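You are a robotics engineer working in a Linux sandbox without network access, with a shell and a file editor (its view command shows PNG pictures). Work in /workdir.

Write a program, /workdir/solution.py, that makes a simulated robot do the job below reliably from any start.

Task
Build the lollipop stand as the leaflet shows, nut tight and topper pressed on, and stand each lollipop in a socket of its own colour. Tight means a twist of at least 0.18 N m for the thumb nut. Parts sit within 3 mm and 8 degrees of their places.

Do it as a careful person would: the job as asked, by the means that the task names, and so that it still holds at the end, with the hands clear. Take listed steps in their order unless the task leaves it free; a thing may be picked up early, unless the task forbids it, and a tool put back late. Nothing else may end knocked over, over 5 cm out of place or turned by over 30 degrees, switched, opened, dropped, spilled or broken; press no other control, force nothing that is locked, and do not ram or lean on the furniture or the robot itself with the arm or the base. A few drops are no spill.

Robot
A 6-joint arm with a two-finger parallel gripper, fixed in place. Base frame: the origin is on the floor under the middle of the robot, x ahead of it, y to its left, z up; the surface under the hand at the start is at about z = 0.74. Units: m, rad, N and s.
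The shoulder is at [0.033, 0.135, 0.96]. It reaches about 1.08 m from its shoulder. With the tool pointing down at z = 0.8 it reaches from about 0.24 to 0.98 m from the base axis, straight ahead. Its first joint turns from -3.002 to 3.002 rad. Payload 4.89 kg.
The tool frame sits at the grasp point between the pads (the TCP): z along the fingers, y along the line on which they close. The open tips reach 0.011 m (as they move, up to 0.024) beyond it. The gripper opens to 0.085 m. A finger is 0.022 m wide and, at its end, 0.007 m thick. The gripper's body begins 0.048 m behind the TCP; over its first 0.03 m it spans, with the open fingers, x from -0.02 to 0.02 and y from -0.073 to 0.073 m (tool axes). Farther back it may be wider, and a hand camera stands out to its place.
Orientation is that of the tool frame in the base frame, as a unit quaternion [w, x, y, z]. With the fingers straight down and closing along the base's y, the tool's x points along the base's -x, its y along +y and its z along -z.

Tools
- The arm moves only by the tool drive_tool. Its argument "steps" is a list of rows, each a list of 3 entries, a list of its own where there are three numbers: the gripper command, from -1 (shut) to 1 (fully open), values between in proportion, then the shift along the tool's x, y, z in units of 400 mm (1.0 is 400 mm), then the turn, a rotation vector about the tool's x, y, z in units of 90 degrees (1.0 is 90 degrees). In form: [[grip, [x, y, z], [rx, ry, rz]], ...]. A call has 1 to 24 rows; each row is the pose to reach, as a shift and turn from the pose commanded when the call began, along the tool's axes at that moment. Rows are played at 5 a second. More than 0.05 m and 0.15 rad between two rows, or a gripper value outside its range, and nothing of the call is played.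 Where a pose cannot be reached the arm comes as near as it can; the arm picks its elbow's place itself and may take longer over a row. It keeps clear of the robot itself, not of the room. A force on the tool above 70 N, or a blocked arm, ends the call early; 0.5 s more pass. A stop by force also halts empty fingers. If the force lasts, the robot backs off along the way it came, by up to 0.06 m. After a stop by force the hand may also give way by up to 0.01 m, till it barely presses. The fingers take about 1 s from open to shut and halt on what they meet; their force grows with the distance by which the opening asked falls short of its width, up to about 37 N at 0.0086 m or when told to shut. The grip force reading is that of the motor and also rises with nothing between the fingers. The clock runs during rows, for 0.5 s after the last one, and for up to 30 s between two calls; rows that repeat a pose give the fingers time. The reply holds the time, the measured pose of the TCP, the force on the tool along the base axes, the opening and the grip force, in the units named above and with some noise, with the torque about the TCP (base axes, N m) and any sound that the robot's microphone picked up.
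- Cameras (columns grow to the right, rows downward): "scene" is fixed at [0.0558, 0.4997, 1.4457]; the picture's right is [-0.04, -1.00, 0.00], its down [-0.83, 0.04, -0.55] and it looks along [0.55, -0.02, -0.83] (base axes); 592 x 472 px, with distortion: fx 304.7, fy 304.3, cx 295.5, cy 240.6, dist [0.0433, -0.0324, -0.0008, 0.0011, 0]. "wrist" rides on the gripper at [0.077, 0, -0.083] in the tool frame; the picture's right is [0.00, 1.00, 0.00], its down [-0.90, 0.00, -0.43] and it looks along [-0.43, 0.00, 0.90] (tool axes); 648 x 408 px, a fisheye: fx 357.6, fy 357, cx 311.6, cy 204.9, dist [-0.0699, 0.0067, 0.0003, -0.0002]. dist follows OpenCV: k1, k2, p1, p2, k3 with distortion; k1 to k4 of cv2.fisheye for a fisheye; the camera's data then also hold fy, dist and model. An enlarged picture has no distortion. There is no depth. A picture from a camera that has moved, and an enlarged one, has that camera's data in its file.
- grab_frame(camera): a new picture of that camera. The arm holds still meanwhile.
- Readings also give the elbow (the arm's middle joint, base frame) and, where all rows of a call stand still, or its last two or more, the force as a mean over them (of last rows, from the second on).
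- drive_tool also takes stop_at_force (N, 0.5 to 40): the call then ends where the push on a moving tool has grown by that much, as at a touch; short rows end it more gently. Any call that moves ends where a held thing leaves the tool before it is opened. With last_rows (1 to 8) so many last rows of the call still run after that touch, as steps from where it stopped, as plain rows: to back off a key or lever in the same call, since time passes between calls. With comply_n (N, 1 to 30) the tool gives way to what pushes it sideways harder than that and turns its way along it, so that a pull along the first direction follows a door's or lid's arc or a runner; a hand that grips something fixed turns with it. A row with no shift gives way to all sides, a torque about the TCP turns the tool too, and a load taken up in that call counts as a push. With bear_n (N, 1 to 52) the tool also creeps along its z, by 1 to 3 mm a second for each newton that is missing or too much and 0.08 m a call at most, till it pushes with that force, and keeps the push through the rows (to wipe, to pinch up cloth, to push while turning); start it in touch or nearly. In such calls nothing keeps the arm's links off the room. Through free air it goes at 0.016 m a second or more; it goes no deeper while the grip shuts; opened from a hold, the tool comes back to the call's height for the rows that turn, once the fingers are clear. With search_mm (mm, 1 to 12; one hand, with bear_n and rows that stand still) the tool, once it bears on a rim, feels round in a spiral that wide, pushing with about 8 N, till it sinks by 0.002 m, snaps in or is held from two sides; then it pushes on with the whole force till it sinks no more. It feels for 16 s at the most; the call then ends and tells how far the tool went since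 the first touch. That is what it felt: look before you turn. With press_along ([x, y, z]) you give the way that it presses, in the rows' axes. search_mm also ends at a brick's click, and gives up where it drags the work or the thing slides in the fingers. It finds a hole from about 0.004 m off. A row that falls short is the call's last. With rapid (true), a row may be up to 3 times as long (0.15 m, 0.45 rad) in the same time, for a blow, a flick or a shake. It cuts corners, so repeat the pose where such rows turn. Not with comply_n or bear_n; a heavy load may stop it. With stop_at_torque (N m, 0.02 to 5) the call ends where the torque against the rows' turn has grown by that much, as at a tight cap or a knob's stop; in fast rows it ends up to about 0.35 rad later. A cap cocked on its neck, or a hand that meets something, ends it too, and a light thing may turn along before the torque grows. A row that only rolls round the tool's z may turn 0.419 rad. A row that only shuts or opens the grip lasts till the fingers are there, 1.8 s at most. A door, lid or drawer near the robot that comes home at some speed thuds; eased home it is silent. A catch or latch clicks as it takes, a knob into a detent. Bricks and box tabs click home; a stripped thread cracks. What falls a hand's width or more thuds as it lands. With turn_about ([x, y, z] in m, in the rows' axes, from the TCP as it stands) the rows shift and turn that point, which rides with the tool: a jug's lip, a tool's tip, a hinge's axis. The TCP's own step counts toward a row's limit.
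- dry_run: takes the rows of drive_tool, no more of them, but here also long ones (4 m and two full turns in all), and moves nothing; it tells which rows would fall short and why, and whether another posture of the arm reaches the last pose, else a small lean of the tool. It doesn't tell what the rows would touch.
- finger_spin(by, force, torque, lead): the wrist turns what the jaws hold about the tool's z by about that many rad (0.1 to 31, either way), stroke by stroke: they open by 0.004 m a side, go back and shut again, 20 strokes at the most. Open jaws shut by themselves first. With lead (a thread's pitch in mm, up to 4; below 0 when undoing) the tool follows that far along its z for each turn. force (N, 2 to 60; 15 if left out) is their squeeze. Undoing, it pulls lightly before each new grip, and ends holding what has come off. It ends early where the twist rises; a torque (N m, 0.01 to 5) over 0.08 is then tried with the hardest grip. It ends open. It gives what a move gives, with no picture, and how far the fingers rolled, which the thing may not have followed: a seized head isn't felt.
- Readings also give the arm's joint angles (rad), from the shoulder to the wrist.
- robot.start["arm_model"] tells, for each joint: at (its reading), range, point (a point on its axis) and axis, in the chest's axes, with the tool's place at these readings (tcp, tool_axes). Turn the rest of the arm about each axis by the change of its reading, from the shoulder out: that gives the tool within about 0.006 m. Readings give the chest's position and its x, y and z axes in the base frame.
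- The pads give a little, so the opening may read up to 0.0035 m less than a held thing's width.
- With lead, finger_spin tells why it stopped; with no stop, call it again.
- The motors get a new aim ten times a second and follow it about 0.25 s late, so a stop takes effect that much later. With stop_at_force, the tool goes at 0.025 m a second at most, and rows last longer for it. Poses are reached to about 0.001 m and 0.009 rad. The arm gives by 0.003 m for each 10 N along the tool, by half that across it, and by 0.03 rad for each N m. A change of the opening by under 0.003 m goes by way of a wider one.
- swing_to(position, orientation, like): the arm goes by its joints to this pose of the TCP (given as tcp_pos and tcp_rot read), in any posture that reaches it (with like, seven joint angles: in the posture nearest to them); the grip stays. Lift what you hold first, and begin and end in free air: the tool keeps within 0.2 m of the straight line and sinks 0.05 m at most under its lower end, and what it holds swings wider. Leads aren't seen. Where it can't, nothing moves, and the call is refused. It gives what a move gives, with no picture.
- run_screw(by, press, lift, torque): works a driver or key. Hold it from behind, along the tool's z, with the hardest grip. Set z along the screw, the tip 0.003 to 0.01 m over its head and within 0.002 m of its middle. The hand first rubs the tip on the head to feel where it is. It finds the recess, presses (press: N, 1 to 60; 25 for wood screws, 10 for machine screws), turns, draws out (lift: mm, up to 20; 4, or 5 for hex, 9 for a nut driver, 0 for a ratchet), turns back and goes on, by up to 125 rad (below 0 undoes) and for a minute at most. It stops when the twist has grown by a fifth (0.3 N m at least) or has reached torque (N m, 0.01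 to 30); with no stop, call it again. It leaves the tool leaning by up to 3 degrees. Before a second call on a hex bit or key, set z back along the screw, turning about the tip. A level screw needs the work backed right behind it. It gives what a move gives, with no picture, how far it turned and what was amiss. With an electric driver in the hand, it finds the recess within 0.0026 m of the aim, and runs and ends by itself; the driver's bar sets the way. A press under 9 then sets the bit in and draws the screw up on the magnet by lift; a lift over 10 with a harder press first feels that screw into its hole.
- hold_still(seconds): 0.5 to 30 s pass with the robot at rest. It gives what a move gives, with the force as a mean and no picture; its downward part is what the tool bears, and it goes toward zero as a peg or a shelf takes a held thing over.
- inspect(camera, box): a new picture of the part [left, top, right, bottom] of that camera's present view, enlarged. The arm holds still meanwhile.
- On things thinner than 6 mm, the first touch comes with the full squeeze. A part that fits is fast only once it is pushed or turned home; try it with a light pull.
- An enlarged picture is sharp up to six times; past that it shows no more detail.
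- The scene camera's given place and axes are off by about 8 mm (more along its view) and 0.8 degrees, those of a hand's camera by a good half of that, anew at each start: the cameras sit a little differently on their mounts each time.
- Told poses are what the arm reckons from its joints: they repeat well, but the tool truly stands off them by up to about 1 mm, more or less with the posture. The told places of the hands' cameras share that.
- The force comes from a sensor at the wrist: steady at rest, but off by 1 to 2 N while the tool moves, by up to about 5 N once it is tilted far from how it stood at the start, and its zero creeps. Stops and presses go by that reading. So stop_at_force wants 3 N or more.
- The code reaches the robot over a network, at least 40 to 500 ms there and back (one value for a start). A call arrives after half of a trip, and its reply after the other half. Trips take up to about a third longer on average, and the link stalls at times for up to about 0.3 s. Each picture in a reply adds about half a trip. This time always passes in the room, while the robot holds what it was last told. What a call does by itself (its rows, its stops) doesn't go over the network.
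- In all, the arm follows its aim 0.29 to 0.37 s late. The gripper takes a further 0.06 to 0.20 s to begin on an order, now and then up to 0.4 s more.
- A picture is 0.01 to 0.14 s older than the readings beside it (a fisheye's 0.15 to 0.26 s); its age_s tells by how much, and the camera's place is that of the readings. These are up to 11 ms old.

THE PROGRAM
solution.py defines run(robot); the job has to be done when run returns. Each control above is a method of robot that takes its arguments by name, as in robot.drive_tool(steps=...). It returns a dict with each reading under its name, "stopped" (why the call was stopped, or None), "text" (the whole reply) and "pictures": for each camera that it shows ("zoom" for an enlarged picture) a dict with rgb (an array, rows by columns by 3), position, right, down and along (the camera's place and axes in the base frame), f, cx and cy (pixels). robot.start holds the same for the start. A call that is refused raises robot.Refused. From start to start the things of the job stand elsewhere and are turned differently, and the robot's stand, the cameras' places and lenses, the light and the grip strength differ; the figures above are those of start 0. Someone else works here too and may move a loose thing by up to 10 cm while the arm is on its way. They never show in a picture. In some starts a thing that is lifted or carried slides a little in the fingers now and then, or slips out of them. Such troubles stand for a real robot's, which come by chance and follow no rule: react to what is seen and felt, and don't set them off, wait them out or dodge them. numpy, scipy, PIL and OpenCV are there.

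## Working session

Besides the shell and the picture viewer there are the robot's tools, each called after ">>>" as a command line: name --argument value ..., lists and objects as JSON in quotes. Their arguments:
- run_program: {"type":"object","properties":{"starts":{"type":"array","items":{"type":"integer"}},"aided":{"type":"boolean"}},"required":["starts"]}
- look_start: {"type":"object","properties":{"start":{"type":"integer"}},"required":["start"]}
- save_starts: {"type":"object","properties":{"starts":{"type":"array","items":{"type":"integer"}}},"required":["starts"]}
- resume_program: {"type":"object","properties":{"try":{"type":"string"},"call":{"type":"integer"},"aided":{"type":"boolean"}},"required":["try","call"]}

Start 0 reads:
clock: 0.0
tcp_pos: [0.3928, 0.2045, 1.0875]
tcp_rot: [0.001, 0.0, 1.0, 0.0]
contact_force: [0.0, 0.0, 0.0]
wrist_torque: [0.0, 0.0, 0.0]
width: 0.0851
gripper_force: 0.1
joint angles: [0.201, -0.295, 0.0, 1.962, 1.669, 1.571, 0.201]
elbow: [-0.0629, -0.018, 1.3671]
chest position: [-0.0001, -0.0001, 0.9599]
chest axes: [[1.0, 0.0, 0.0], [0.0, 1.0, 0.0], [0.0, 0.0, 1.0]]
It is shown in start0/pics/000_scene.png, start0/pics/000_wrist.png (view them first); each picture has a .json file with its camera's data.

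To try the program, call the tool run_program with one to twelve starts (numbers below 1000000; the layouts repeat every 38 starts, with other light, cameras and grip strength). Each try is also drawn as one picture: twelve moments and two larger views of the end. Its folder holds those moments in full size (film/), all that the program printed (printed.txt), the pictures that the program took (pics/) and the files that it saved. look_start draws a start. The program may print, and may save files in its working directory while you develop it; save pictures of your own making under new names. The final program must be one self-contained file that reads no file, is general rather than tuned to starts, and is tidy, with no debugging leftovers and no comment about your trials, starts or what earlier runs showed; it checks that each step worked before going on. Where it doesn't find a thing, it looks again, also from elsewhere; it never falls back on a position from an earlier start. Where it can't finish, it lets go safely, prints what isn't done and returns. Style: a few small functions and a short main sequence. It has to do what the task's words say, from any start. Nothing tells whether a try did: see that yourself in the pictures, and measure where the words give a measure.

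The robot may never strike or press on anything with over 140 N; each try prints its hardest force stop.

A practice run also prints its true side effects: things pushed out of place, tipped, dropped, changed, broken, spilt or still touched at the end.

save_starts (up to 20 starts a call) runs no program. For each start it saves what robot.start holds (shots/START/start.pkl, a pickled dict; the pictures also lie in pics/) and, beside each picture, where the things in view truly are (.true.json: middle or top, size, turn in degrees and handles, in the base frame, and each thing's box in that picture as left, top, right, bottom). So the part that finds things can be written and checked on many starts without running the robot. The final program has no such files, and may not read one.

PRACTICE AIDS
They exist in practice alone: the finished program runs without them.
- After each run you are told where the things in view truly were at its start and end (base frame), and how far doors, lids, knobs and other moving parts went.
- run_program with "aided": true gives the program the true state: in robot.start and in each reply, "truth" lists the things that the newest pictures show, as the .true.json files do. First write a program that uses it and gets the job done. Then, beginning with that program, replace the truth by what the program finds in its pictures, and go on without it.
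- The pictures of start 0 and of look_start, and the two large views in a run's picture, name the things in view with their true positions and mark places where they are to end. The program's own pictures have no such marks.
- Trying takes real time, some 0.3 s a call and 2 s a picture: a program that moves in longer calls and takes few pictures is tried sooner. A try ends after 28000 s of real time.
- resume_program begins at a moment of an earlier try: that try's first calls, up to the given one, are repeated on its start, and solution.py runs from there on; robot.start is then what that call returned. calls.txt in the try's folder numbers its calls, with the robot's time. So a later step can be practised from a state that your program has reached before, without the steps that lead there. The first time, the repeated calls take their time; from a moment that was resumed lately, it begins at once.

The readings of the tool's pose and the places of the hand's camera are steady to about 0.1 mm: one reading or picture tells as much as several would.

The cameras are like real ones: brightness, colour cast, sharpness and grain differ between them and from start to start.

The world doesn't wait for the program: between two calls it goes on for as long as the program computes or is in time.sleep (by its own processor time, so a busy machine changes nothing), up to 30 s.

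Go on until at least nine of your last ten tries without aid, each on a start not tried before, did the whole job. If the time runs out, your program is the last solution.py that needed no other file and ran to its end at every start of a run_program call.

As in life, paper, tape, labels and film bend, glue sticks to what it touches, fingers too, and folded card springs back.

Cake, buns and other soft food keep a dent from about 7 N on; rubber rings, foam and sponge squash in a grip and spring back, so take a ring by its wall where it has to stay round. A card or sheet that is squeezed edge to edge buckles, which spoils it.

```bash
cd /workdir; ls -laR . | head -50; cat start0/pics/*.json; nproc; python3 -c "import numpy, scipy, cv2, PIL; print(numpy.__version__, scipy.__version__, cv2.__version__, PIL.__version__)"; python3 --version
```

```text
.:
total 16
drwxr-xr-x  4 agent agent 4096 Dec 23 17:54 .
drwxr-xr-x 22 root  root  4096 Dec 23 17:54 ..
drwxr-xr-x  2 agent agent 4096 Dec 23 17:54 pics
drwxr-xr-x  3 agent agent 4096 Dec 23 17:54 start0

./pics:
total 8
drwxr-xr-x 2 agent agent 4096 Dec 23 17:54 .
drwxr-xr-x 4 agent agent 4096 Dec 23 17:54 ..

./start0:
total 12
drwxr-xr-x 3 agent agent 4096 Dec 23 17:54 .
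drwxr-xr-x 4 agent agent 4096 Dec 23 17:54 ..
drwxr-xr-x 2 agent agent 4096 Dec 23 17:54 pics

./start0/pics:
total 708
drwxr-xr-x 2 agent agent   4096 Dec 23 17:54 .
drwxr-xr-x 3 agent agent   4096 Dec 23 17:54 ..
-rw-r--r-- 1 agent agent    277 Jan  1  1970 000_scene.json
-rw-r--r-- 1 agent agent 392053 Jan  1  1970 000_scene.png
-rw-r--r-- 1 agent agent    273 Jan  1  1970 000_wrist.json
-rw-r--r-- 1 agent agent 312889 Jan  1  1970 000_wrist.png
{"position": [0.0558, 0.4997, 1.4457], "right": [-0.0446, -0.999, 0.0], "down": [-0.8311, 0.0371, -0.5549], "along": [0.5544, -0.0247, -0.8319], "f": 304.7, "cx": 295.5, "cy": 240.6, "fy": 304.3, "dist": [0.0433, -0.0324, -0.0008, 0.0011, 0], "model": "radial", "age_s": 0.063}{"position": [0.3158, 0.2039, 1.1705], "right": [-0.0016, 1.0, -0.0018], "down": [0.9015, 0.0022, 0.4328], "along": [0.4328, -0.001, -0.9015], "f": 357.6, "cx": 311.6, "cy": 204.9, "fy": 357.0, "dist": [-0.0699, 0.0067, 0.0003, -0.0002], "model": "fisheye", "age_s": 0.166}2
2.3.5 1.16.1 4.12.0 12.3.0
Python 3.13.15
```

View /workdir/start0/pics/000_scene.png

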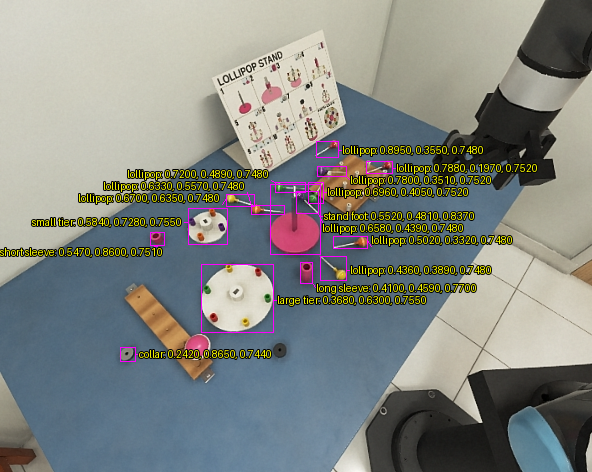

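View /workdir/start0/pics/000_wrist.png

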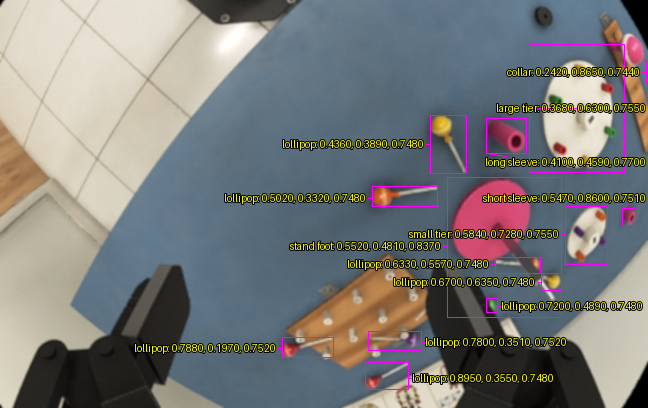

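>>> save_starts --starts '[0,1,2,3,4,5,6,7,8,9,10,11,12,13,14,15,16,17,18,19]'

```text
shots/0: start.pkl, pics/000_scene.true.json, pics/000_wrist.true.json
shots/1: start.pkl, pics/000_scene.true.json, pics/000_wrist.true.json
shots/2: start.pkl, pics/000_scene.true.json, pics/000_wrist.true.json
shots/3: start.pkl, pics/000_scene.true.json, pics/000_wrist.true.json
shots/4: start.pkl, pics/000_scene.true.json, pics/000_wrist.true.json
shots/5: start.pkl, pics/000_scene.true.json, pics/000_wrist.true.json
shots/6: start.pkl, pics/000_scene.true.json, pics/000_wrist.true.json
shots/7: start.pkl, pics/000_scene.true.json, pics/000_wrist.true.json
shots/8: start.pkl, pics/000_scene.true.json, pics/000_wrist.true.json
shots/9: start.pkl, pics/000_scene.true.json, pics/000_wrist.true.json
shots/10: start.pkl, pics/000_scene.true.json, pics/000_wrist.true.json
shots/11: start.pkl, pics/000_scene.true.json, pics/000_wrist.true.json
shots/12: start.pkl, pics/000_scene.true.json, pics/000_wrist.true.json
shots/13: start.pkl, pics/000_scene.true.json, pics/000_wrist.true.json
shots/14: start.pkl, pics/000_scene.true.json, pics/000_wrist.true.json
shots/15: start.pkl, pics/000_scene.true.json, pics/000_wrist.true.json
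shots/16: start.pkl, pics/000_scene.true.json, pics/000_wrist.true.json
shots/17: start.pkl, pics/000_scene.true.json, pics/000_wrist.true.json
shots/18: start.pkl, pics/000_scene.true.json, pics/000_wrist.true.json
shots/19: start.pkl, pics/000_scene.true.json, pics/000_wrist.true.json
```

```bash
cd /workdir; ls -R shots | head -30; cat shots/0/pics/*scene*.true.json; python3 -c "
import pickle
s=pickle.load(open('shots/0/start.pkl','rb'))
for k,v in s.items():
    if k!='pictures': print(k,':',v)
for k,v in s['pictures'].items():
    print(k,{a:(b if a!='rgb' else b.shape) for a,b in v.items()})
"
```

```text
shots:
0
1
10
11
12
13
14
15
16
17
18
19
2
3
4
5
6
7
8
9

shots/0:
pics
start.pkl

shots/0/pics:
000_scene.json
000_scene.png
000_scene.true.json
{"time_s": 0.0, "things": [{"name": "stand foot", "centre": [0.552, 0.481, 0.837], "size": [0.14, 0.14, 0.194], "yaw": -45.0, "tilt": 0, "foot_top_z": [0.74, 0.934], "box": [270, 184, 320, 254]}, {"name": "large tier", "centre": [0.368, 0.63, 0.755], "size": [0.176, 0.176, 0.03], "yaw": -41.0, "tilt": 0, "foot_top_z": [0.74, 0.77], "box": [201, 264, 273, 332]}, {"name": "small tier", "centre": [0.584, 0.728, 0.755], "size": [0.11, 0.11, 0.03], "yaw": -150.0, "tilt": 0, "foot_top_z": [0.74, 0.77], "box": [188, 208, 227, 244]}, {"name": "short sleeve", "centre": [0.547, 0.86, 0.751], "size": [0.027, 0.027, 0.022], "yaw": -29.0, "tilt": 0, "foot_top_z": [0.74, 0.762], "box": [150, 232, 164, 245]}, {"name": "long sleeve", "centre": [0.41, 0.459, 0.77], "size": [0.027, 0.027, 0.06], "yaw": -109.0, "tilt": 0, "foot_top_z": [0.74, 0.8], "box": [300, 262, 312, 283]}, {"name": "collar", "centre": [0.242, 0.865, 0.744], "size": [0.028, 0.028, 0.008], "yaw": -55.0, "tilt": 0, "foot_top_z": [0.74, 0.748], "box": [120, 347, 135, 361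]}, {"name": "lollipop", "centre": [0.788, 0.197, 0.752], "size": [0.027, 0.027, 0.094], "yaw": 20.0, "tilt": 88, "foot_top_z": [0.734, 0.77], "box": [366, 161, 392, 173]}, {"name": "lollipop", "centre": [0.67, 0.635, 0.748], "size": [0.027, 0.027, 0.094], "yaw": 159.0, "tilt": 82, "foot_top_z": [0.726, 0.771], "box": [226, 194, 254, 206]}, {"name": "lollipop", "centre": [0.72, 0.489, 0.748], "size": [0.027, 0.027, 0.094], "yaw": -179.0, "tilt": 82, "foot_top_z": [0.726, 0.771], "box": [275, 182, 305, 192]}, {"name": "lollipop", "centre": [0.895, 0.355, 0.748], "size": [0.027, 0.027, 0.094], "yaw": 33.0, "tilt": 82, "foot_top_z": [0.726, 0.771], "box": [316, 141, 338, 157]}, {"name": "lollipop", "centre": [0.436, 0.389, 0.748], "size": [0.027, 0.027, 0.094], "yaw": -56.0, "tilt": 82, "foot_top_z": [0.726, 0.771], "box": [320, 256, 346, 280]}, {"name": "lollipop", "centre": [0.696, 0.405, 0.752], "size": [0.027, 0.027, 0.094], "yaw": -119.0, "tilt": 88, "foot_top_z": [0.737, 0.767], "box": [308, 182, 323, 203]}, {"name": "lollipop", "centre": [0.658, 0.439, 0.748], "size": [0.027, 0.027, 0.094], "yaw": 131.0, "tilt": 82, "foot_top_z": [0.726, 0.771], "box": [296, 191, 318, 213]}, {"name": "lollipop", "centre": [0.633, 0.557, 0.748], "size": [0.027, 0.027, 0.094], "yaw": 173.0, "tilt": 82, "foot_top_z": [0.726, 0.771], "box": [251, 205, 284, 214]}, {"name": "lollipop", "centre": [0.78, 0.351, 0.752], "size": [0.027, 0.027, 0.094], "yaw": 174.0, "tilt": 88, "foot_top_z": [0.734, 0.77], "box": [317, 166, 346, 176]}, {"name": "lollipop", "centre": [0.502, 0.332, 0.748], "size": [0.027, 0.027, 0.094], "yaw": 4.0, "tilt": 82, "foot_top_z": [0.726, 0.771], "box": [333, 236, 367, 248]}]}stopped : None
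text : clock: 0.0
tcp_pos: [0.3928, 0.2045, 1.0875]
tcp_rot: [0.001, 0.0, 1.0, 0.0]
contact_force: [0.0, 0.0, 0.0]
wrist_torque: [0.0, 0.0, 0.0]
width: 0.0851
gripper_force: 0.1
joint angles: [0.201, -0.295, 0.0, 1.962, 1.669, 1.571, 0.201]
elbow: [-0.0629, -0.018, 1.3671]
chest position: [-0.0001, -0.0001, 0.9599]
chest axes: [[1.0, 0.0, 0.0], [0.0, 1.0, 0.0], [0.0, 0.0, 1.0]]
clock : 0.0
tcp_pos : [0.3928, 0.2045, 1.0875]
tcp_rot : [0.001, 0.0, 1.0, 0.0]
contact_force : [0.0, 0.0, 0.0]
wrist_torque : [0.0, 0.0, 0.0]
width : 0.0851
gripper_force : 0.1
joint angles : [0.201, -0.295, 0.0, 1.962, 1.669, 1.571, 0.201]
elbow : [-0.0629, -0.018, 1.3671]
chest position : [-0.0001, -0.0001, 0.9599]
chest axes : [[1.0, 0.0, 0.0], [0.0, 1.0, 0.0], [0.0, 0.0, 1.0]]
arm_model : {'at': [0.20071, -0.29548, 0.0, 1.96175, 1.66766, 1.57149, 0.20019], 'range': [[-2.96706, 2.96706], [-1.65806, 1.95477], [0.0, 0.0], [0.03491, 2.86234], [-1.15192, 4.76475], [-2.96706, 2.96706], [-3.05433, 3.05433]], 'point': [[0.06, 0.0, 0.0], [0.0325, 0.1352, 0.0], [0.0325, 0.1352, 0.0], [-0.0627, -0.0178, 0.4066], [0.3197, 0.06, 0.3692], [0.2944, 0.1844, 0.3692], [0.3925, 0.2043, 0.2694]], 'axis': [[0.0, 0.0, 1.0], [-0.1993, 0.9799, 0.0], [0.0, 0.0, 0.0], [-0.1993, 0.9799, 0.0], [0.1993, -0.9799, 0.0], [-0.9799, -0.1993, -0.0016], [0.0017, -0.0004, -1.0]], 'slides': [False, False, False, False, False, False, False], 'tcp': [0.3928, 0.2043, 0.1274], 'tool_axes': [[-1.0, -0.0005, -0.0017], [-0.0005, 1.0, -0.0004], [0.0017, -0.0004, -1.0]]}
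scene {'position': array([0.0558, 0.4997, 1.4457]), 'right': array([-0.0446, -0.999 ,  0.    ]), 'down': array([-0.8311,  0.0371, -0.5549]), 'along': array([ 0.5544, -0.0247, -0.8319]), 'f': 304.7, 'cx': 295.5, 'cy': 240.6, 'fy': 304.3, 'dist': array([ 0.0433, -0.0324, -0.0008,  0.0011,  0.    ]), 'model': 'radial', 'age_s': 0.063, 'rgb': (472, 592, 3)}
wrist {'position': array([0.3158, 0.2039, 1.1705]), 'right': array([-0.0016,  1.    , -0.0018]), 'down': array([0.9015, 0.0022, 0.4328]), 'along': array([ 0.4328, -0.001 , -0.9015]), 'f': 357.6, 'cx': 311.6, 'cy': 204.9, 'fy': 357.0, 'dist': array([-0.0699,  0.0067,  0.0003, -0.0002]), 'model': 'fisheye', 'age_s': 0.166, 'rgb': (408, 648, 3)}
```

>>> save_starts --starts '[20,21,22,23,24,25,26,27,28,29,30,31,32,33,34,35,36,37]'

```text
shots/20: start.pkl, pics/000_scene.true.json, pics/000_wrist.true.json
shots/21: start.pkl, pics/000_scene.true.json, pics/000_wrist.true.json
shots/22: start.pkl, pics/000_scene.true.json, pics/000_wrist.true.json
shots/23: start.pkl, pics/000_scene.true.json, pics/000_wrist.true.json
shots/24: start.pkl, pics/000_scene.true.json, pics/000_wrist.true.json
shots/25: start.pkl, pics/000_scene.true.json, pics/000_wrist.true.json
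shots/26: start.pkl, pics/000_scene.true.json, pics/000_wrist.true.json
shots/27: start.pkl, pics/000_scene.true.json, pics/000_wrist.true.json
shots/28: start.pkl, pics/000_scene.true.json, pics/000_wrist.true.json
shots/29: start.pkl, pics/000_scene.true.json, pics/000_wrist.true.json
shots/30: start.pkl, pics/000_scene.true.json, pics/000_wrist.true.json
shots/31: start.pkl, pics/000_scene.true.json, pics/000_wrist.true.json
shots/32: start.pkl, pics/000_scene.true.json, pics/000_wrist.true.json
shots/33: start.pkl, pics/000_scene.true.json, pics/000_wrist.true.json
shots/34: start.pkl, pics/000_scene.true.json, pics/000_wrist.true.json
shots/35: start.pkl, pics/000_scene.true.json, pics/000_wrist.true.json
shots/36: start.pkl, pics/000_scene.true.json, pics/000_wrist.true.json
shots/37: start.pkl, pics/000_scene.true.json, pics/000_wrist.true.json
```

```bash
cd /workdir; mkdir -p tmp dev; python3 -c "
import pickle, numpy as np, cv2
for g in range(0,20,6):
    ims=[]
    for i in range(g,min(g+6,20)):
        s=pickle.load(open(f'shots/{i}/start.pkl','rb'))
        im=s['pictures']['scene']['rgb'][:,:,::-1].copy()
        print(i,im.shape, s['tcp_pos'], s['pictures']['scene']['position'], s['pictures']['scene']['along'], s['pictures']['scene']['f'], s['pictures']['wrist']['rgb'].shape, s['pictures']['wrist']['f'],s['pictures']['wrist']['position'])
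        im=cv2.resize(im,(592,472))
        cv2.putText(im,str(i),(5,20),0,0.7,(0,0,255),2)
        ims.append(im)
    while len(ims)<6: ims.append(ims[0]*0)
    cv2.imwrite(f'tmp/sheet{g}.png',np.vstack([np.hstack(ims[:3]),np.hstack(ims[3:])]))
"
```

```text
0 (472, 592, 3) [0.3928, 0.2045, 1.0875] [0.0558 0.4997 1.4457] [ 0.5544 -0.0247 -0.8319] 304.7 (408, 648, 3) 357.6 [0.3158 0.2039 1.1705]
1 (472, 592, 3) [-0.0437, 0.4806, 1.0232] [0.2195 0.6466 1.4464] [-0.0484 -0.326  -0.9441] 266.0 (408, 648, 3) 357.6 [-0.1206  0.48    1.1066]
2 (472, 592, 3) [0.5057, 0.3451, 0.9874] [ 0.2238 -0.6431  1.4475] [ 0.3643  0.6602 -0.6568] 276.4 (408, 648, 3) 357.6 [0.4288 0.3452 1.0708]
3 (472, 592, 3) [0.3986, 0.4794, 1.0104] [ 0.224  -0.4915  1.2898] [ 0.3857  0.8078 -0.4458] 281.0 (408, 648, 3) 357.6 [0.3215 0.4796 1.0935]
4 (472, 592, 3) [0.3821, -0.5168, 1.0767] [0.2229 0.6417 1.2886] [ 0.2777 -0.7844 -0.5547] 286.4 (408, 648, 3) 357.6 [ 0.3052 -0.5173  1.1599]
5 (472, 592, 3) [0.4525, 0.3764, 1.0528] [ 0.2261 -0.4927  1.4501] [ 0.5895  0.6961 -0.4098] 269.0 (408, 648, 3) 357.6 [0.3753 0.3765 1.1361]
6 (472, 592, 3) [0.3216, 0.2962, 1.0516] [0.2206 0.6497 1.444 ] [ 0.0573 -0.027  -0.998 ] 265.1 (408, 648, 3) 357.6 [0.2449 0.2957 1.135 ]
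7 (472, 592, 3) [0.064, 0.4962, 1.0916] [ 0.4013 -0.6398  1.4541] [ 0.1219  0.9722 -0.1998] 271.3 (408, 648, 3) 357.6 [-0.0125  0.4957  1.1748]
8 (472, 592, 3) [0.4801, -0.1061, 1.0784] [ 0.0598 -0.4951  1.2893] [ 0.7522  0.3829 -0.5362] 310.4 (408, 648, 3) 357.6 [ 0.4031 -0.1065  1.1618]
9 (472, 592, 3) [0.0712, 0.539, 1.0726] [ 0.403  -0.4908  1.4522] [ 0.2914  0.8765 -0.3832] 279.8 (408, 648, 3) 357.6 [-0.0055  0.5388  1.156 ]
10 (472, 592, 3) [0.451, 0.4163, 1.0396] [ 0.2232 -0.6411  1.4516] [ 0.3082  0.8419 -0.443 ] 276.4 (408, 648, 3) 357.6 [0.374  0.4162 1.1227]
11 (472, 592, 3) [0.2542, 0.4037, 1.0871] [0.2222 0.6477 1.4463] [ 0.2075 -0.2168 -0.9539] 276.0 (408, 648, 3) 357.6 [0.1768 0.4035 1.1705]
12 (472, 592, 3) [0.4572, 0.0388, 0.9899] [0.399  0.6482 1.2845] [-0.0796 -0.1535 -0.9849] 265.1 (408, 648, 3) 357.6 [0.3805 0.0383 1.0734]
13 (472, 592, 3) [0.1966, 0.505, 1.0311] [0.3992 0.6479 1.4442] [-0.0723 -0.1967 -0.9778] 284.5 (408, 648, 3) 357.6 [0.1198 0.5055 1.1146]
14 (472, 592, 3) [0.5422, 0.1414, 0.9914] [0.403  0.6477 1.4446] [ 0.2944 -0.2167 -0.9308] 265.1 (408, 648, 3) 357.6 [0.4651 0.1404 1.0748]
15 (472, 592, 3) [0.5476, -0.075, 1.0402] [ 0.2279 -0.648   1.4479] [ 0.761   0.1832 -0.6223] 265.8 (408, 648, 3) 357.6 [ 0.47   -0.0752  1.1232]
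16 (472, 592, 3) [0.1252, 0.4674, 1.0152] [ 0.4038 -0.6409  1.2978] [ 0.3679  0.871  -0.3257] 288.3 (408, 648, 3) 357.6 [0.0477 0.4671 1.0986]
17 (472, 592, 3) [0.5745, -0.0118, 1.0778] [0.4007 0.6462 1.4447] [ 0.0706 -0.3611 -0.9299] 265.1 (408, 648, 3) 357.6 [ 0.4976 -0.0117  1.1612]
18 (472, 592, 3) [0.4426, 0.3685, 1.0876] [ 0.223  -0.6409  1.2902] [ 0.2853  0.8718 -0.3982] 285.9 (408, 648, 3) 357.6 [0.3662 0.3683 1.1708]
19 (472, 592, 3) [0.5131, 0.1602, 1.0627] [ 0.4032 -0.6433  1.2888] [ 0.3071  0.6332 -0.7105] 265.2 (408, 648, 3) 357.6 [0.4364 0.1604 1.1459]
```

View /workdir/tmp/sheet0.png

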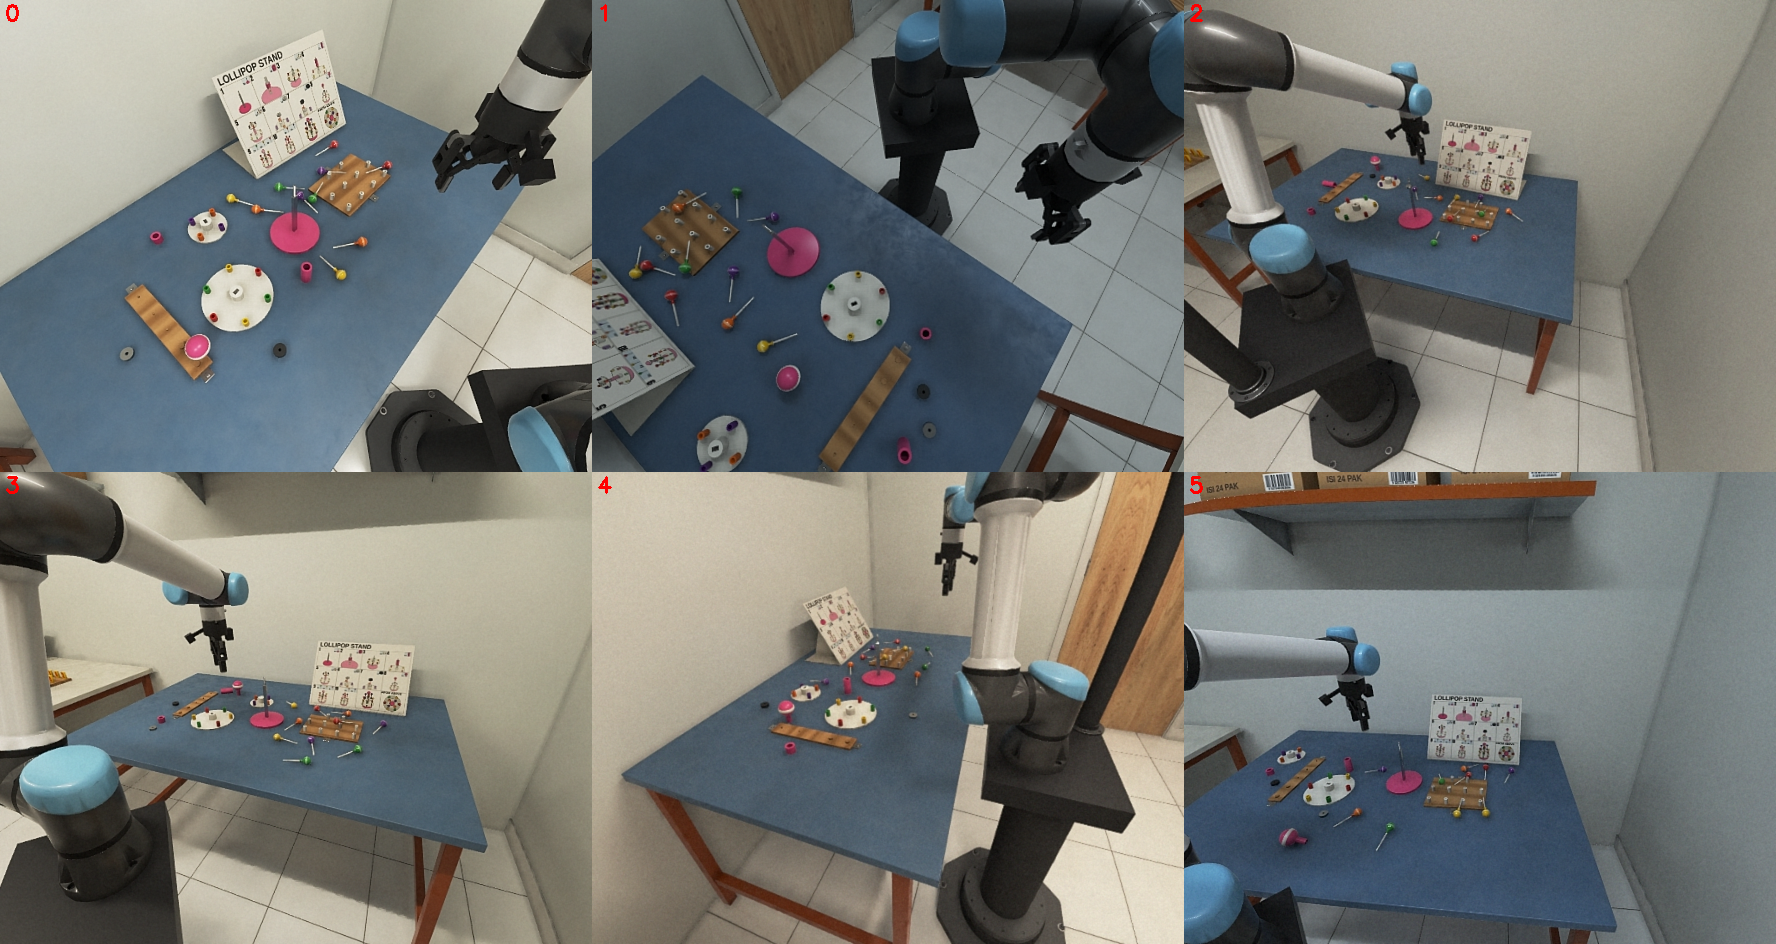

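```bash
cd /workdir; cat > solution.py <<'EOF'
import numpy as np, cv2, pickle
def run(robot):
    r=robot.inspect(camera="scene", box=[205,25,355,180])
    print(r['text']); print({k:(v if k!='rgb' else v.shape) for k,v in r['pictures']['zoom'].items()})
    r=robot.inspect(camera="scene", box=[210,50,290,130])
    r=robot.inspect(camera="scene", box=[270,30,350,110])
    r=robot.inspect(camera="scene", box=[230,100,310,180])
    r=robot.inspect(camera="scene", box=[280,80,360,160])
    r=robot.inspect(camera="scene", box=[260,170,340,260])
    r=robot.inspect(camera="scene", box=[190,255,290,340])
    r=robot.grab_frame(camera="wrist")
    print(r['text'])
    r=robot.drive_tool(steps=[[1,[0,0,0.05],[0,0,0]]])
    print(r['text'], r.keys(), r['pictures'].keys())
    r=robot.dry_run(steps=[[1,[0,0,0.05],[0,0,0]],[1,[-3,0,0.05],[0,0,0]]])
    print(r)
    print([a for a in dir(robot) if not a.startswith('_')])
EOF
python3 -c "
import json,glob
for i in range(38):
    t=json.load(open(f'shots/{i}/pics/000_scene.true.json'))['things']
    t2=json.load(open(f'shots/{i}/pics/000_wrist.true.json'))['things']
    d={}
    for x in t+t2: d[(x['name'],tuple(x['centre']))]=x
    print(i, 'nlol',sum(k[0]=='lollipop' for k in d), [(v['name'][:7],v['centre'],v['tilt']) for k,v in d.items() if k[0] in('stand foot',)], [(v['name'],v['tilt']) for k,v in d.items() if k[0] not in('stand foot','lollipop') and v['tilt']>0], sorted(set(v['tilt'] for k,v in d.items() if k[0]=='lollipop')))
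    if i==0: S=set()
    for v in d.values(): S.add((v['name'],tuple(v['size'])))
for s in sorted(S): print(s)
"
```

```text
0 nlol 10 [('stand f', [0.552, 0.481, 0.837], 0)] [] [82, 88]
1 nlol 10 [('stand f', [0.453, 0.401, 0.837], 0)] [] [79, 82]
2 nlol 10 [('stand f', [0.449, 0.306, 0.837], 0)] [('long sleeve', 90)] [82, 88]
3 nlol 10 [('stand f', [0.564, 0.511, 0.837], 0)] [('long sleeve', 90)] [82]
4 nlol 10 [('stand f', [0.615, -0.383, 0.837], 0)] [] [81, 82, 88]
5 nlol 10 [('stand f', [0.573, 0.377, 0.837], 0)] [] [77, 82, 88]
6 nlol 10 [('stand f', [0.379, 0.467, 0.837], 0)] [] [81, 82]
7 nlol 10 [('stand f', [0.293, 0.443, 0.837], 0)] [] [77, 82, 88]
8 nlol 10 [('stand f', [0.665, -0.159, 0.837], 0)] [] [77, 82, 84]
9 nlol 10 [('stand f', [0.482, 0.554, 0.837], 0)] [('short sleeve', 22)] [76, 82, 88]
10 nlol 10 [('stand f', [0.415, 0.474, 0.837], 0)] [] [79, 80, 82, 88]
11 nlol 10 [('stand f', [0.5, 0.481, 0.837], 0)] [] [79, 82, 88]
12 nlol 10 [('stand f', [0.532, 0.493, 0.837], 0)] [] [76, 82, 88]
13 nlol 10 [('stand f', [0.376, 0.383, 0.837], 0)] [] [78, 82, 84, 88]
14 nlol 10 [('stand f', [0.495, 0.559, 0.837], 0)] [] [82, 84, 88]
15 nlol 10 [('stand f', [0.68, -0.4, 0.837], 0)] [] [82]
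16 nlol 10 [('stand f', [0.324, 0.356, 0.837], 0)] [] [79, 80, 82, 88]
17 nlol 10 [('stand f', [0.501, 0.359, 0.837], 0)] [] [82, 88]
18 nlol 10 [('stand f', [0.382, 0.345, 0.837], 0)] [] [76, 79, 80, 82, 88]
19 nlol 10 [('stand f', [0.739, -0.104, 0.837], 0)] [] [76, 82, 91]
20 nlol 10 [('stand f', [0.551, 0.481, 0.837], 0)] [] [82, 88]
21 nlol 10 [('stand f', [0.484, 0.532, 0.837], 0)] [] [76, 82]
22 nlol 10 [('stand f', [0.484, 0.406, 0.837], 0)] [] [76, 77, 82]
23 nlol 10 [('stand f', [0.302, 0.443, 0.837], 0)] [] [80, 82, 88]
24 nlol 10 [('stand f', [0.505, 0.356, 0.837], 0)] [] [82]
25 nlol 10 [('stand f', [0.463, 0.395, 0.837], 0)] [] [82, 88]
26 nlol 10 [('stand f', [0.506, 0.389, 0.837], 0)] [] [82, 88]
27 nlol 10 [('stand f', [0.294, 0.361, 0.837], 0)] [] [82, 88]
28 nlol 10 [('stand f', [0.485, 0.42, 0.837], 0)] [] [76, 82, 88]
29 nlol 10 [('stand f', [0.548, 0.5, 0.837], 0)] [('collar', 24)] [77, 82, 88]
30 nlol 10 [('stand f', [0.343, 0.309, 0.837], 0)] [] [76, 82]
31 nlol 10 [('stand f', [0.612, -0.249, 0.837], 0)] [('short sleeve', 20)] [82]
32 nlol 10 [('stand f', [0.514, 0.396, 0.837], 0)] [] [82, 88]
33 nlol 10 [('stand f', [0.587, 0.445, 0.837], 0)] [] [76, 82, 88]
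34 nlol 10 [('stand f', [0.453, 0.356, 0.837], 0)] [] [76, 82, 88]
35 nlol 10 [('stand f', [0.445, 0.339, 0.837], 0)] [('short sleeve', 24), ('long sleeve', 90)] [82]
36 nlol 10 [('stand f', [0.538, 0.496, 0.837], 0)] [] [82, 88]
37 nlol 10 [('stand f', [0.613, 0.439, 0.837], 0)] [] [82]
('collar', (0.028, 0.028, 0.008))
('large tier', (0.176, 0.176, 0.03))
('lollipop', (0.027, 0.027, 0.094))
('long sleeve', (0.027, 0.027, 0.06))
('short sleeve', (0.027, 0.027, 0.022))
('small tier', (0.11, 0.11, 0.03))
('stand foot', (0.14, 0.14, 0.194))
('thumb nut', (0.03, 0.03, 0.014))
```

>>> run_program --starts '[0]'

```text
start 0: the program ran to its end; ended at 3 s after 10 calls; force stops 0; side effects: none; picture: runs/003_start0/film.png
truly, at the start (base frame, m): stand foot middle [0.552, 0.481, 0.837], turned -45.0 degrees; large tier middle [0.368, 0.63, 0.755], turned -41.0 degrees; small tier middle [0.584, 0.728, 0.755], turned -150.0 degrees; short sleeve middle [0.547, 0.86, 0.751], turned -29.0 degrees; long sleeve middle [0.41, 0.459, 0.77], turned -109.0 degrees; collar middle [0.242, 0.865, 0.744], turned -55.0 degrees; lollipop middle [0.788, 0.197, 0.752], turned 20.0 degrees; lollipop middle [0.67, 0.635, 0.748], turned 159.0 degrees; lollipop middle [0.72, 0.489, 0.748], turned -179.0 degrees; lollipop middle [0.895, 0.355, 0.748], turned 33.0 degrees; lollipop middle [0.436, 0.389, 0.748], turned -56.0 degrees; lollipop middle [0.696, 0.405, 0.752], turned -119.0 degrees; lollipop middle [0.658, 0.439, 0.748], turned 131.0 degrees; lollipop middle [0.633, 0.557, 0.748], turned 173.0 degrees; lollipop middle [0.78, 0.351, 0.752], turned 174.0 degrees; lollipop middle [0.502, 0.332, 0.748], turned 4.0 degrees
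truly, at the end (base frame, m): stand foot middle [0.552, 0.481, 0.837], turned -45.0 degrees; large tier middle [0.368, 0.63, 0.755], turned -41.0 degrees; small tier middle [0.584, 0.728, 0.755], turned -150.0 degrees; short sleeve middle [0.547, 0.86, 0.751], turned -29.0 degrees; long sleeve middle [0.41, 0.459, 0.77], turned -109.0 degrees; collar middle [0.242, 0.865, 0.744], turned -55.0 degrees; lollipop middle [0.788, 0.197, 0.752], turned 20.0 degrees; lollipop middle [0.67, 0.635, 0.748], turned 159.0 degrees; lollipop middle [0.72, 0.489, 0.748], turned -179.0 degrees; lollipop middle [0.895, 0.355, 0.748], turned 33.0 degrees; lollipop middle [0.436, 0.389, 0.748], turned -56.0 degrees; lollipop middle [0.696, 0.405, 0.752], turned -119.0 degrees; lollipop middle [0.658, 0.439, 0.748], turned 131.0 degrees; lollipop middle [0.633, 0.557, 0.748], turned 173.0 degrees; lollipop middle [0.78, 0.351, 0.752], turned 174.0 degrees; lollipop middle [0.502, 0.332, 0.748], turned 4.0 degrees
3.12 times; it has an f, cx and cy of its own
{'position': array([0.0558, 0.4997, 1.4457]), 'right': array([-0.0446, -0.999 ,  0.    ]), 'down': array([-0.8311,  0.0371, -0.5549]), 'along': array([ 0.5544, -0.0247, -0.8319]), 'f': 952.1, 'cx': 344.2, 'cy': 664.6, 'age_s': 0.097, 'rgb': (476, 592, 3)}
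taken
clock: 2.9
tcp_pos: [0.393, 0.2043, 1.0669]
tcp_rot: [0.0, 0.0, 1.0, 0.0]
contact_force: [-0.1, -0.2, 0.0]
wrist_torque: [0.05, -0.01, 0.02]
width: 0.0851
gripper_force: 0.1
joint angles: [0.201, -0.288, 0.0, 2.009, 1.721, 1.571, 0.201]
elbow: [-0.0599, -0.0172, 1.3678]
joints allow a turn about the tool's z of: [2.793, -3.142]
chest position: [-0.0001, -0.0001, 0.9599]
chest axes: [[1.0, 0.0, 0.0], [0.0, 1.0, 0.0], [0.0, 0.0, 1.0]] dict_keys(['stopped', 'text', 'clock', 'tcp_pos', 'tcp_rot', 'contact_force', 'wrist_torque', 'width', 'gripper_force', 'joint angles', 'elbow', "joints allow a turn about the tool's z of", 'chest position', 'chest axes', 'pictures']) dict_keys([])
{'stopped': None, 'text': 'would fall short: row 2 (row 2: joint 3 at its end (1 is at the shoulder); short by 0.698 m and 0.0 rad; no clear posture reaches the last pose from here)', 'would fall short': 'row 2 (row 2: joint 3 at its end (1 is at the shoulder); short by 0.698 m and 0.0 rad; no clear posture reaches the last pose from here)', 'pictures': {}}
['Refused', 'start']
```

View /workdir/tmp/sheet6.png

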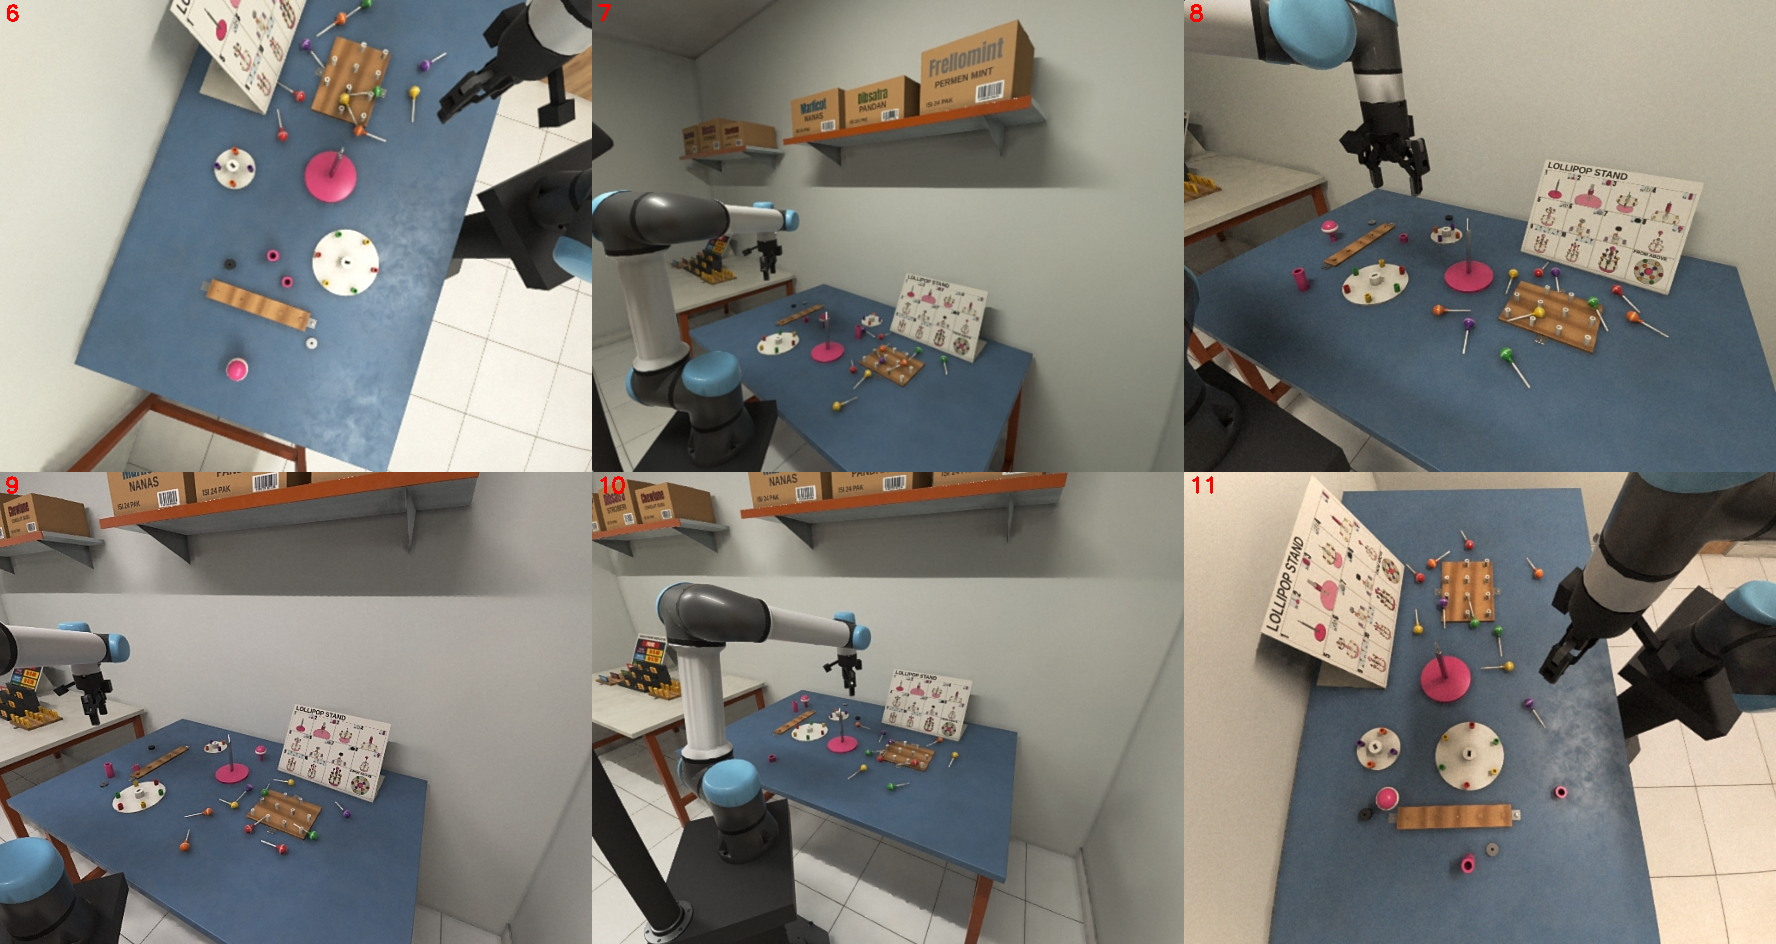

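```bash
cd /workdir; ls -R runs/003_start0; cat runs/003_start0/calls.txt
```

```text
runs/003_start0:
calls.txt
film
film.png
pics
printed.txt
solution.py

runs/003_start0/film:
00_0s.png
01_0s.png
02_0s.png
03_0s.png
04_0s.png
05_0s.png
06_3s.png
07_3s.png
08_3s.png
09_3s.png
10_3s.png
11_3s.png

runs/003_start0/pics:
000_scene.json
000_scene.png
000_wrist.json
000_wrist.png
001_zoom.json
001_zoom.png
002_zoom.json
002_zoom.png
003_zoom.json
003_zoom.png
004_zoom.json
004_zoom.png
005_zoom.json
005_zoom.png
006_zoom.json
006_zoom.png
007_zoom.json
007_zoom.png
008_wrist.json
008_wrist.png
1 0.1 s inspect
2 0.4 s inspect
3 0.6 s inspect
4 0.8 s inspect
5 1.1 s inspect
6 1.4 s inspect
7 1.6 s inspect
8 1.9 s grab_frame
9 2.9 s drive_tool
10 3.1 s dry_run
```

View /workdir/runs/003_start0/pics/001_zoom.png

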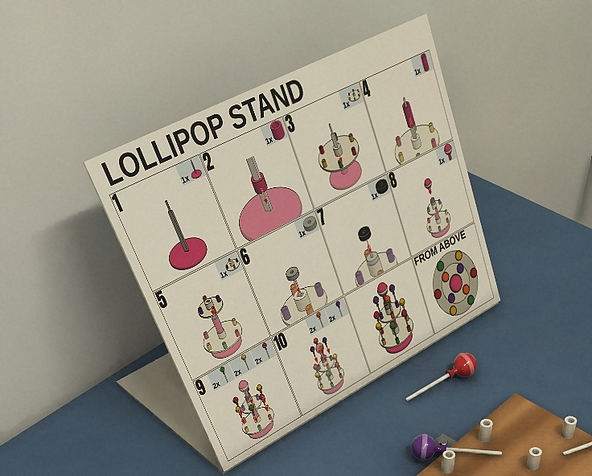

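View /workdir/runs/003_start0/pics/006_zoom.png

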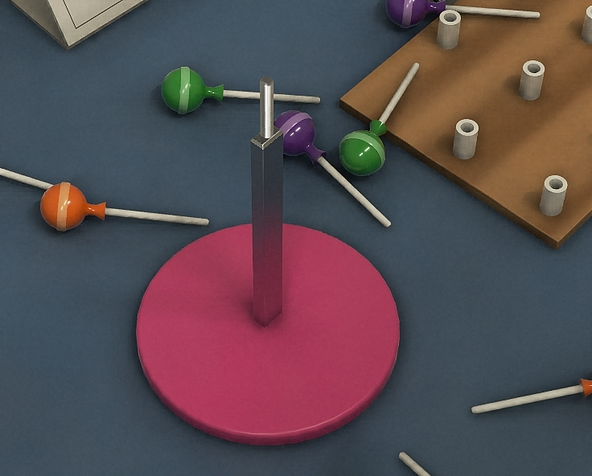

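View /workdir/runs/003_start0/film.png

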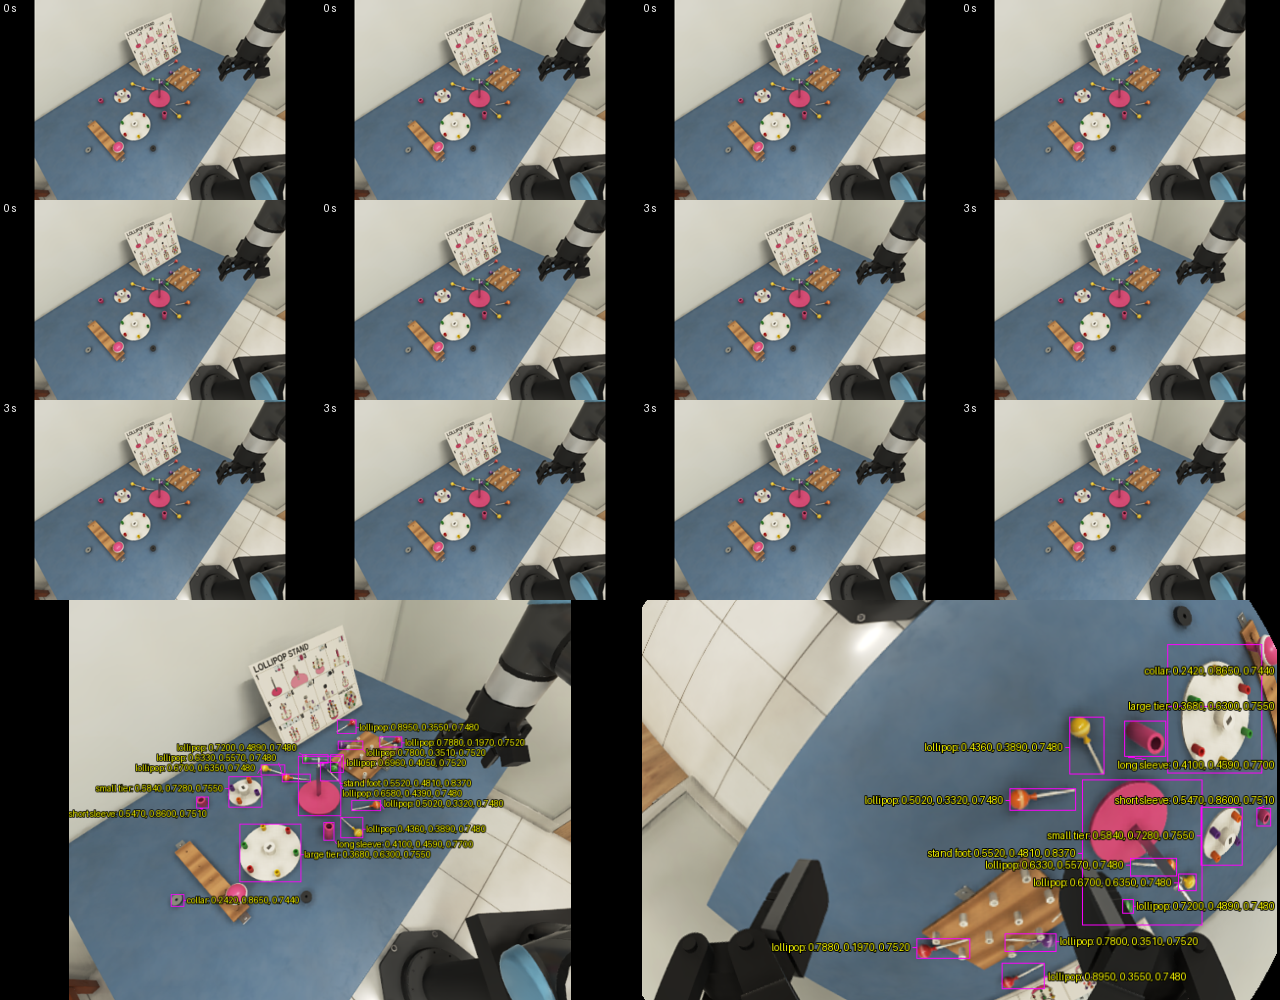

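```bash
cd /workdir; cat > dev/probe_lib.py <<'EOF'
import numpy as np, cv2, pickle, time
from scipy.spatial.transform import Rotation as Rot
def rot_of(q): return Rot.from_quat([q[1],q[2],q[3],q[0]]).as_matrix()
def quat_of(R):
    q=Rot.from_matrix(R).as_quat(); return [float(q[3]),float(q[0]),float(q[1]),float(q[2])]
def down(az,tilt=0.0):
    """az: azimuth of the camera side (tool x). tilt>0 leans tool z toward tool x side"""
    x=np.array([np.cos(az),np.sin(az),0]); z=np.array([0,0,-1.0]); y=np.cross(z,x)
    return np.column_stack([x,y,z])@Rot.from_rotvec([0,tilt,0]).as_matrix()
class Arm:
    def __init__(s,robot):
        s.robot=robot; s.grip=1.0; s.take(robot.start); s.shots=[]; s.grip=min(1,s.last['width']/0.085*2-1)
    def take(s,r):
        s.last=r; s.p=np.array(r['tcp_pos']); s.R=rot_of(r['tcp_rot']); return r
    def go(s,p,R=None,grip=None,step=0.045,**kw):
        R=s.R if R is None else R
        if grip is not None: s.grip=grip
        for _ in range(5):
            d=s.R.T@(np.array(p)-s.p); w=Rot.from_matrix(s.R.T@R).as_rotvec()
            n=max(1,int(np.ceil(max(np.linalg.norm(d)/step,np.linalg.norm(w)/0.14))))
            rows=[[s.grip,list(d*k/n/0.4),list(w*k/n/(np.pi/2))] for k in range(1,min(n,24)+1)]
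            r=s.take(s.robot.drive_tool(steps=rows,**kw))
            if r['stopped']: print('STOP',r['text'])
            if n<=24 or r['stopped']: return r
    def swing(s,p,R):
        return s.take(s.robot.swing_to(position=[float(v) for v in p],orientation=quat_of(R)))
    def shot(s,box=None,tag=''):
        r=s.robot.grab_frame(camera='wrist') if box is None else s.robot.inspect(camera='wrist',box=box)
        pic=list(r['pictures'].values())[0]
        s.shots.append(dict(pic=pic,p=s.p.copy(),R=s.R.copy(),tag=tag,truth=r.get('truth')))
        return pic
    def aim(s,P,az,dist,tilt=0.0):
        R=down(az,tilt); a=R@np.array([-0.43,0,0.903]); c=np.array(P)-a*dist
        return c-R@np.array([0.077,0,-0.083]),R
    def save(s): pickle.dump(s.shots,open('shots.pkl','wb'))
EOF
cat dev/probe_lib.py > solution.py; cat >> solution.py <<'EOF'
def run(robot):
    import os; print(os.getcwd(), os.path.exists('/workdir/dev'))
    a=Arm(robot); t=time.time()
    def look(P,az,dist,tilt,half,tag):
        p,R=a.aim(P,az,dist,tilt); 
        a.go([a.p[0],a.p[1],max(a.p[2],1.05)]); a.go([p[0],p[1],max(p[2],1.05)],R); a.go(p,R); print(tag,p,a.p,a.last['joint angles'])
        a.shot(tag=tag)
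        a.shot([int(312-half*1.59),205-half,int(312+half*1.59),205+half],tag=tag)
    look([0.80,0.60,0.85],np.radians(215),0.33,-0.5,110,'leaflet')
    for bx in ([180,90,320,200],[300,90,440,200],[180,190,320,310],[300,190,440,310]): a.shot(bx)
    look([0.552,0.481,0.91],np.pi,0.2,0.3,50,'post')
    look([0.552,0.481,0.84],np.pi,0.3,-0.6,130,'post side')
    look([0.368,0.63,0.755],np.pi,0.25,0.0,120,'large')
    a.shot([262,170,362,240])
    look([0.584,0.728,0.755],np.pi,0.25,0.0,80,'small')
    look([0.547,0.86,0.751],np.pi,0.2,0.0,40,'short')
    look([0.242,0.865,0.744],np.radians(250),0.2,0.0,40,'collar')
    look([0.27,0.70,0.76],np.radians(250),0.3,0.0,150,'tray')
    look([0.26,0.53,0.75],np.radians(250),0.2,0.0,60,'nut')
    look([0.76,0.30,0.75],np.radians(200),0.3,0.0,120,'rack')
    look([0.502,0.332,0.748],np.radians(200),0.2,0.0,70,'lolly')
    print(time.time()-t)
    for s in a.shots:
        if s['truth']: print(s['tag'],[x for x in (s['truth']['things'] if isinstance(s['truth'],dict) else s['truth']) if x['name'] in('topper','thumb nut') or x['name'] not in ('lollipop','collar','large tier','small tier','long sleeve','short sleeve','stand foot')])
    a.save()
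EOF
```

```text
(no output)
```

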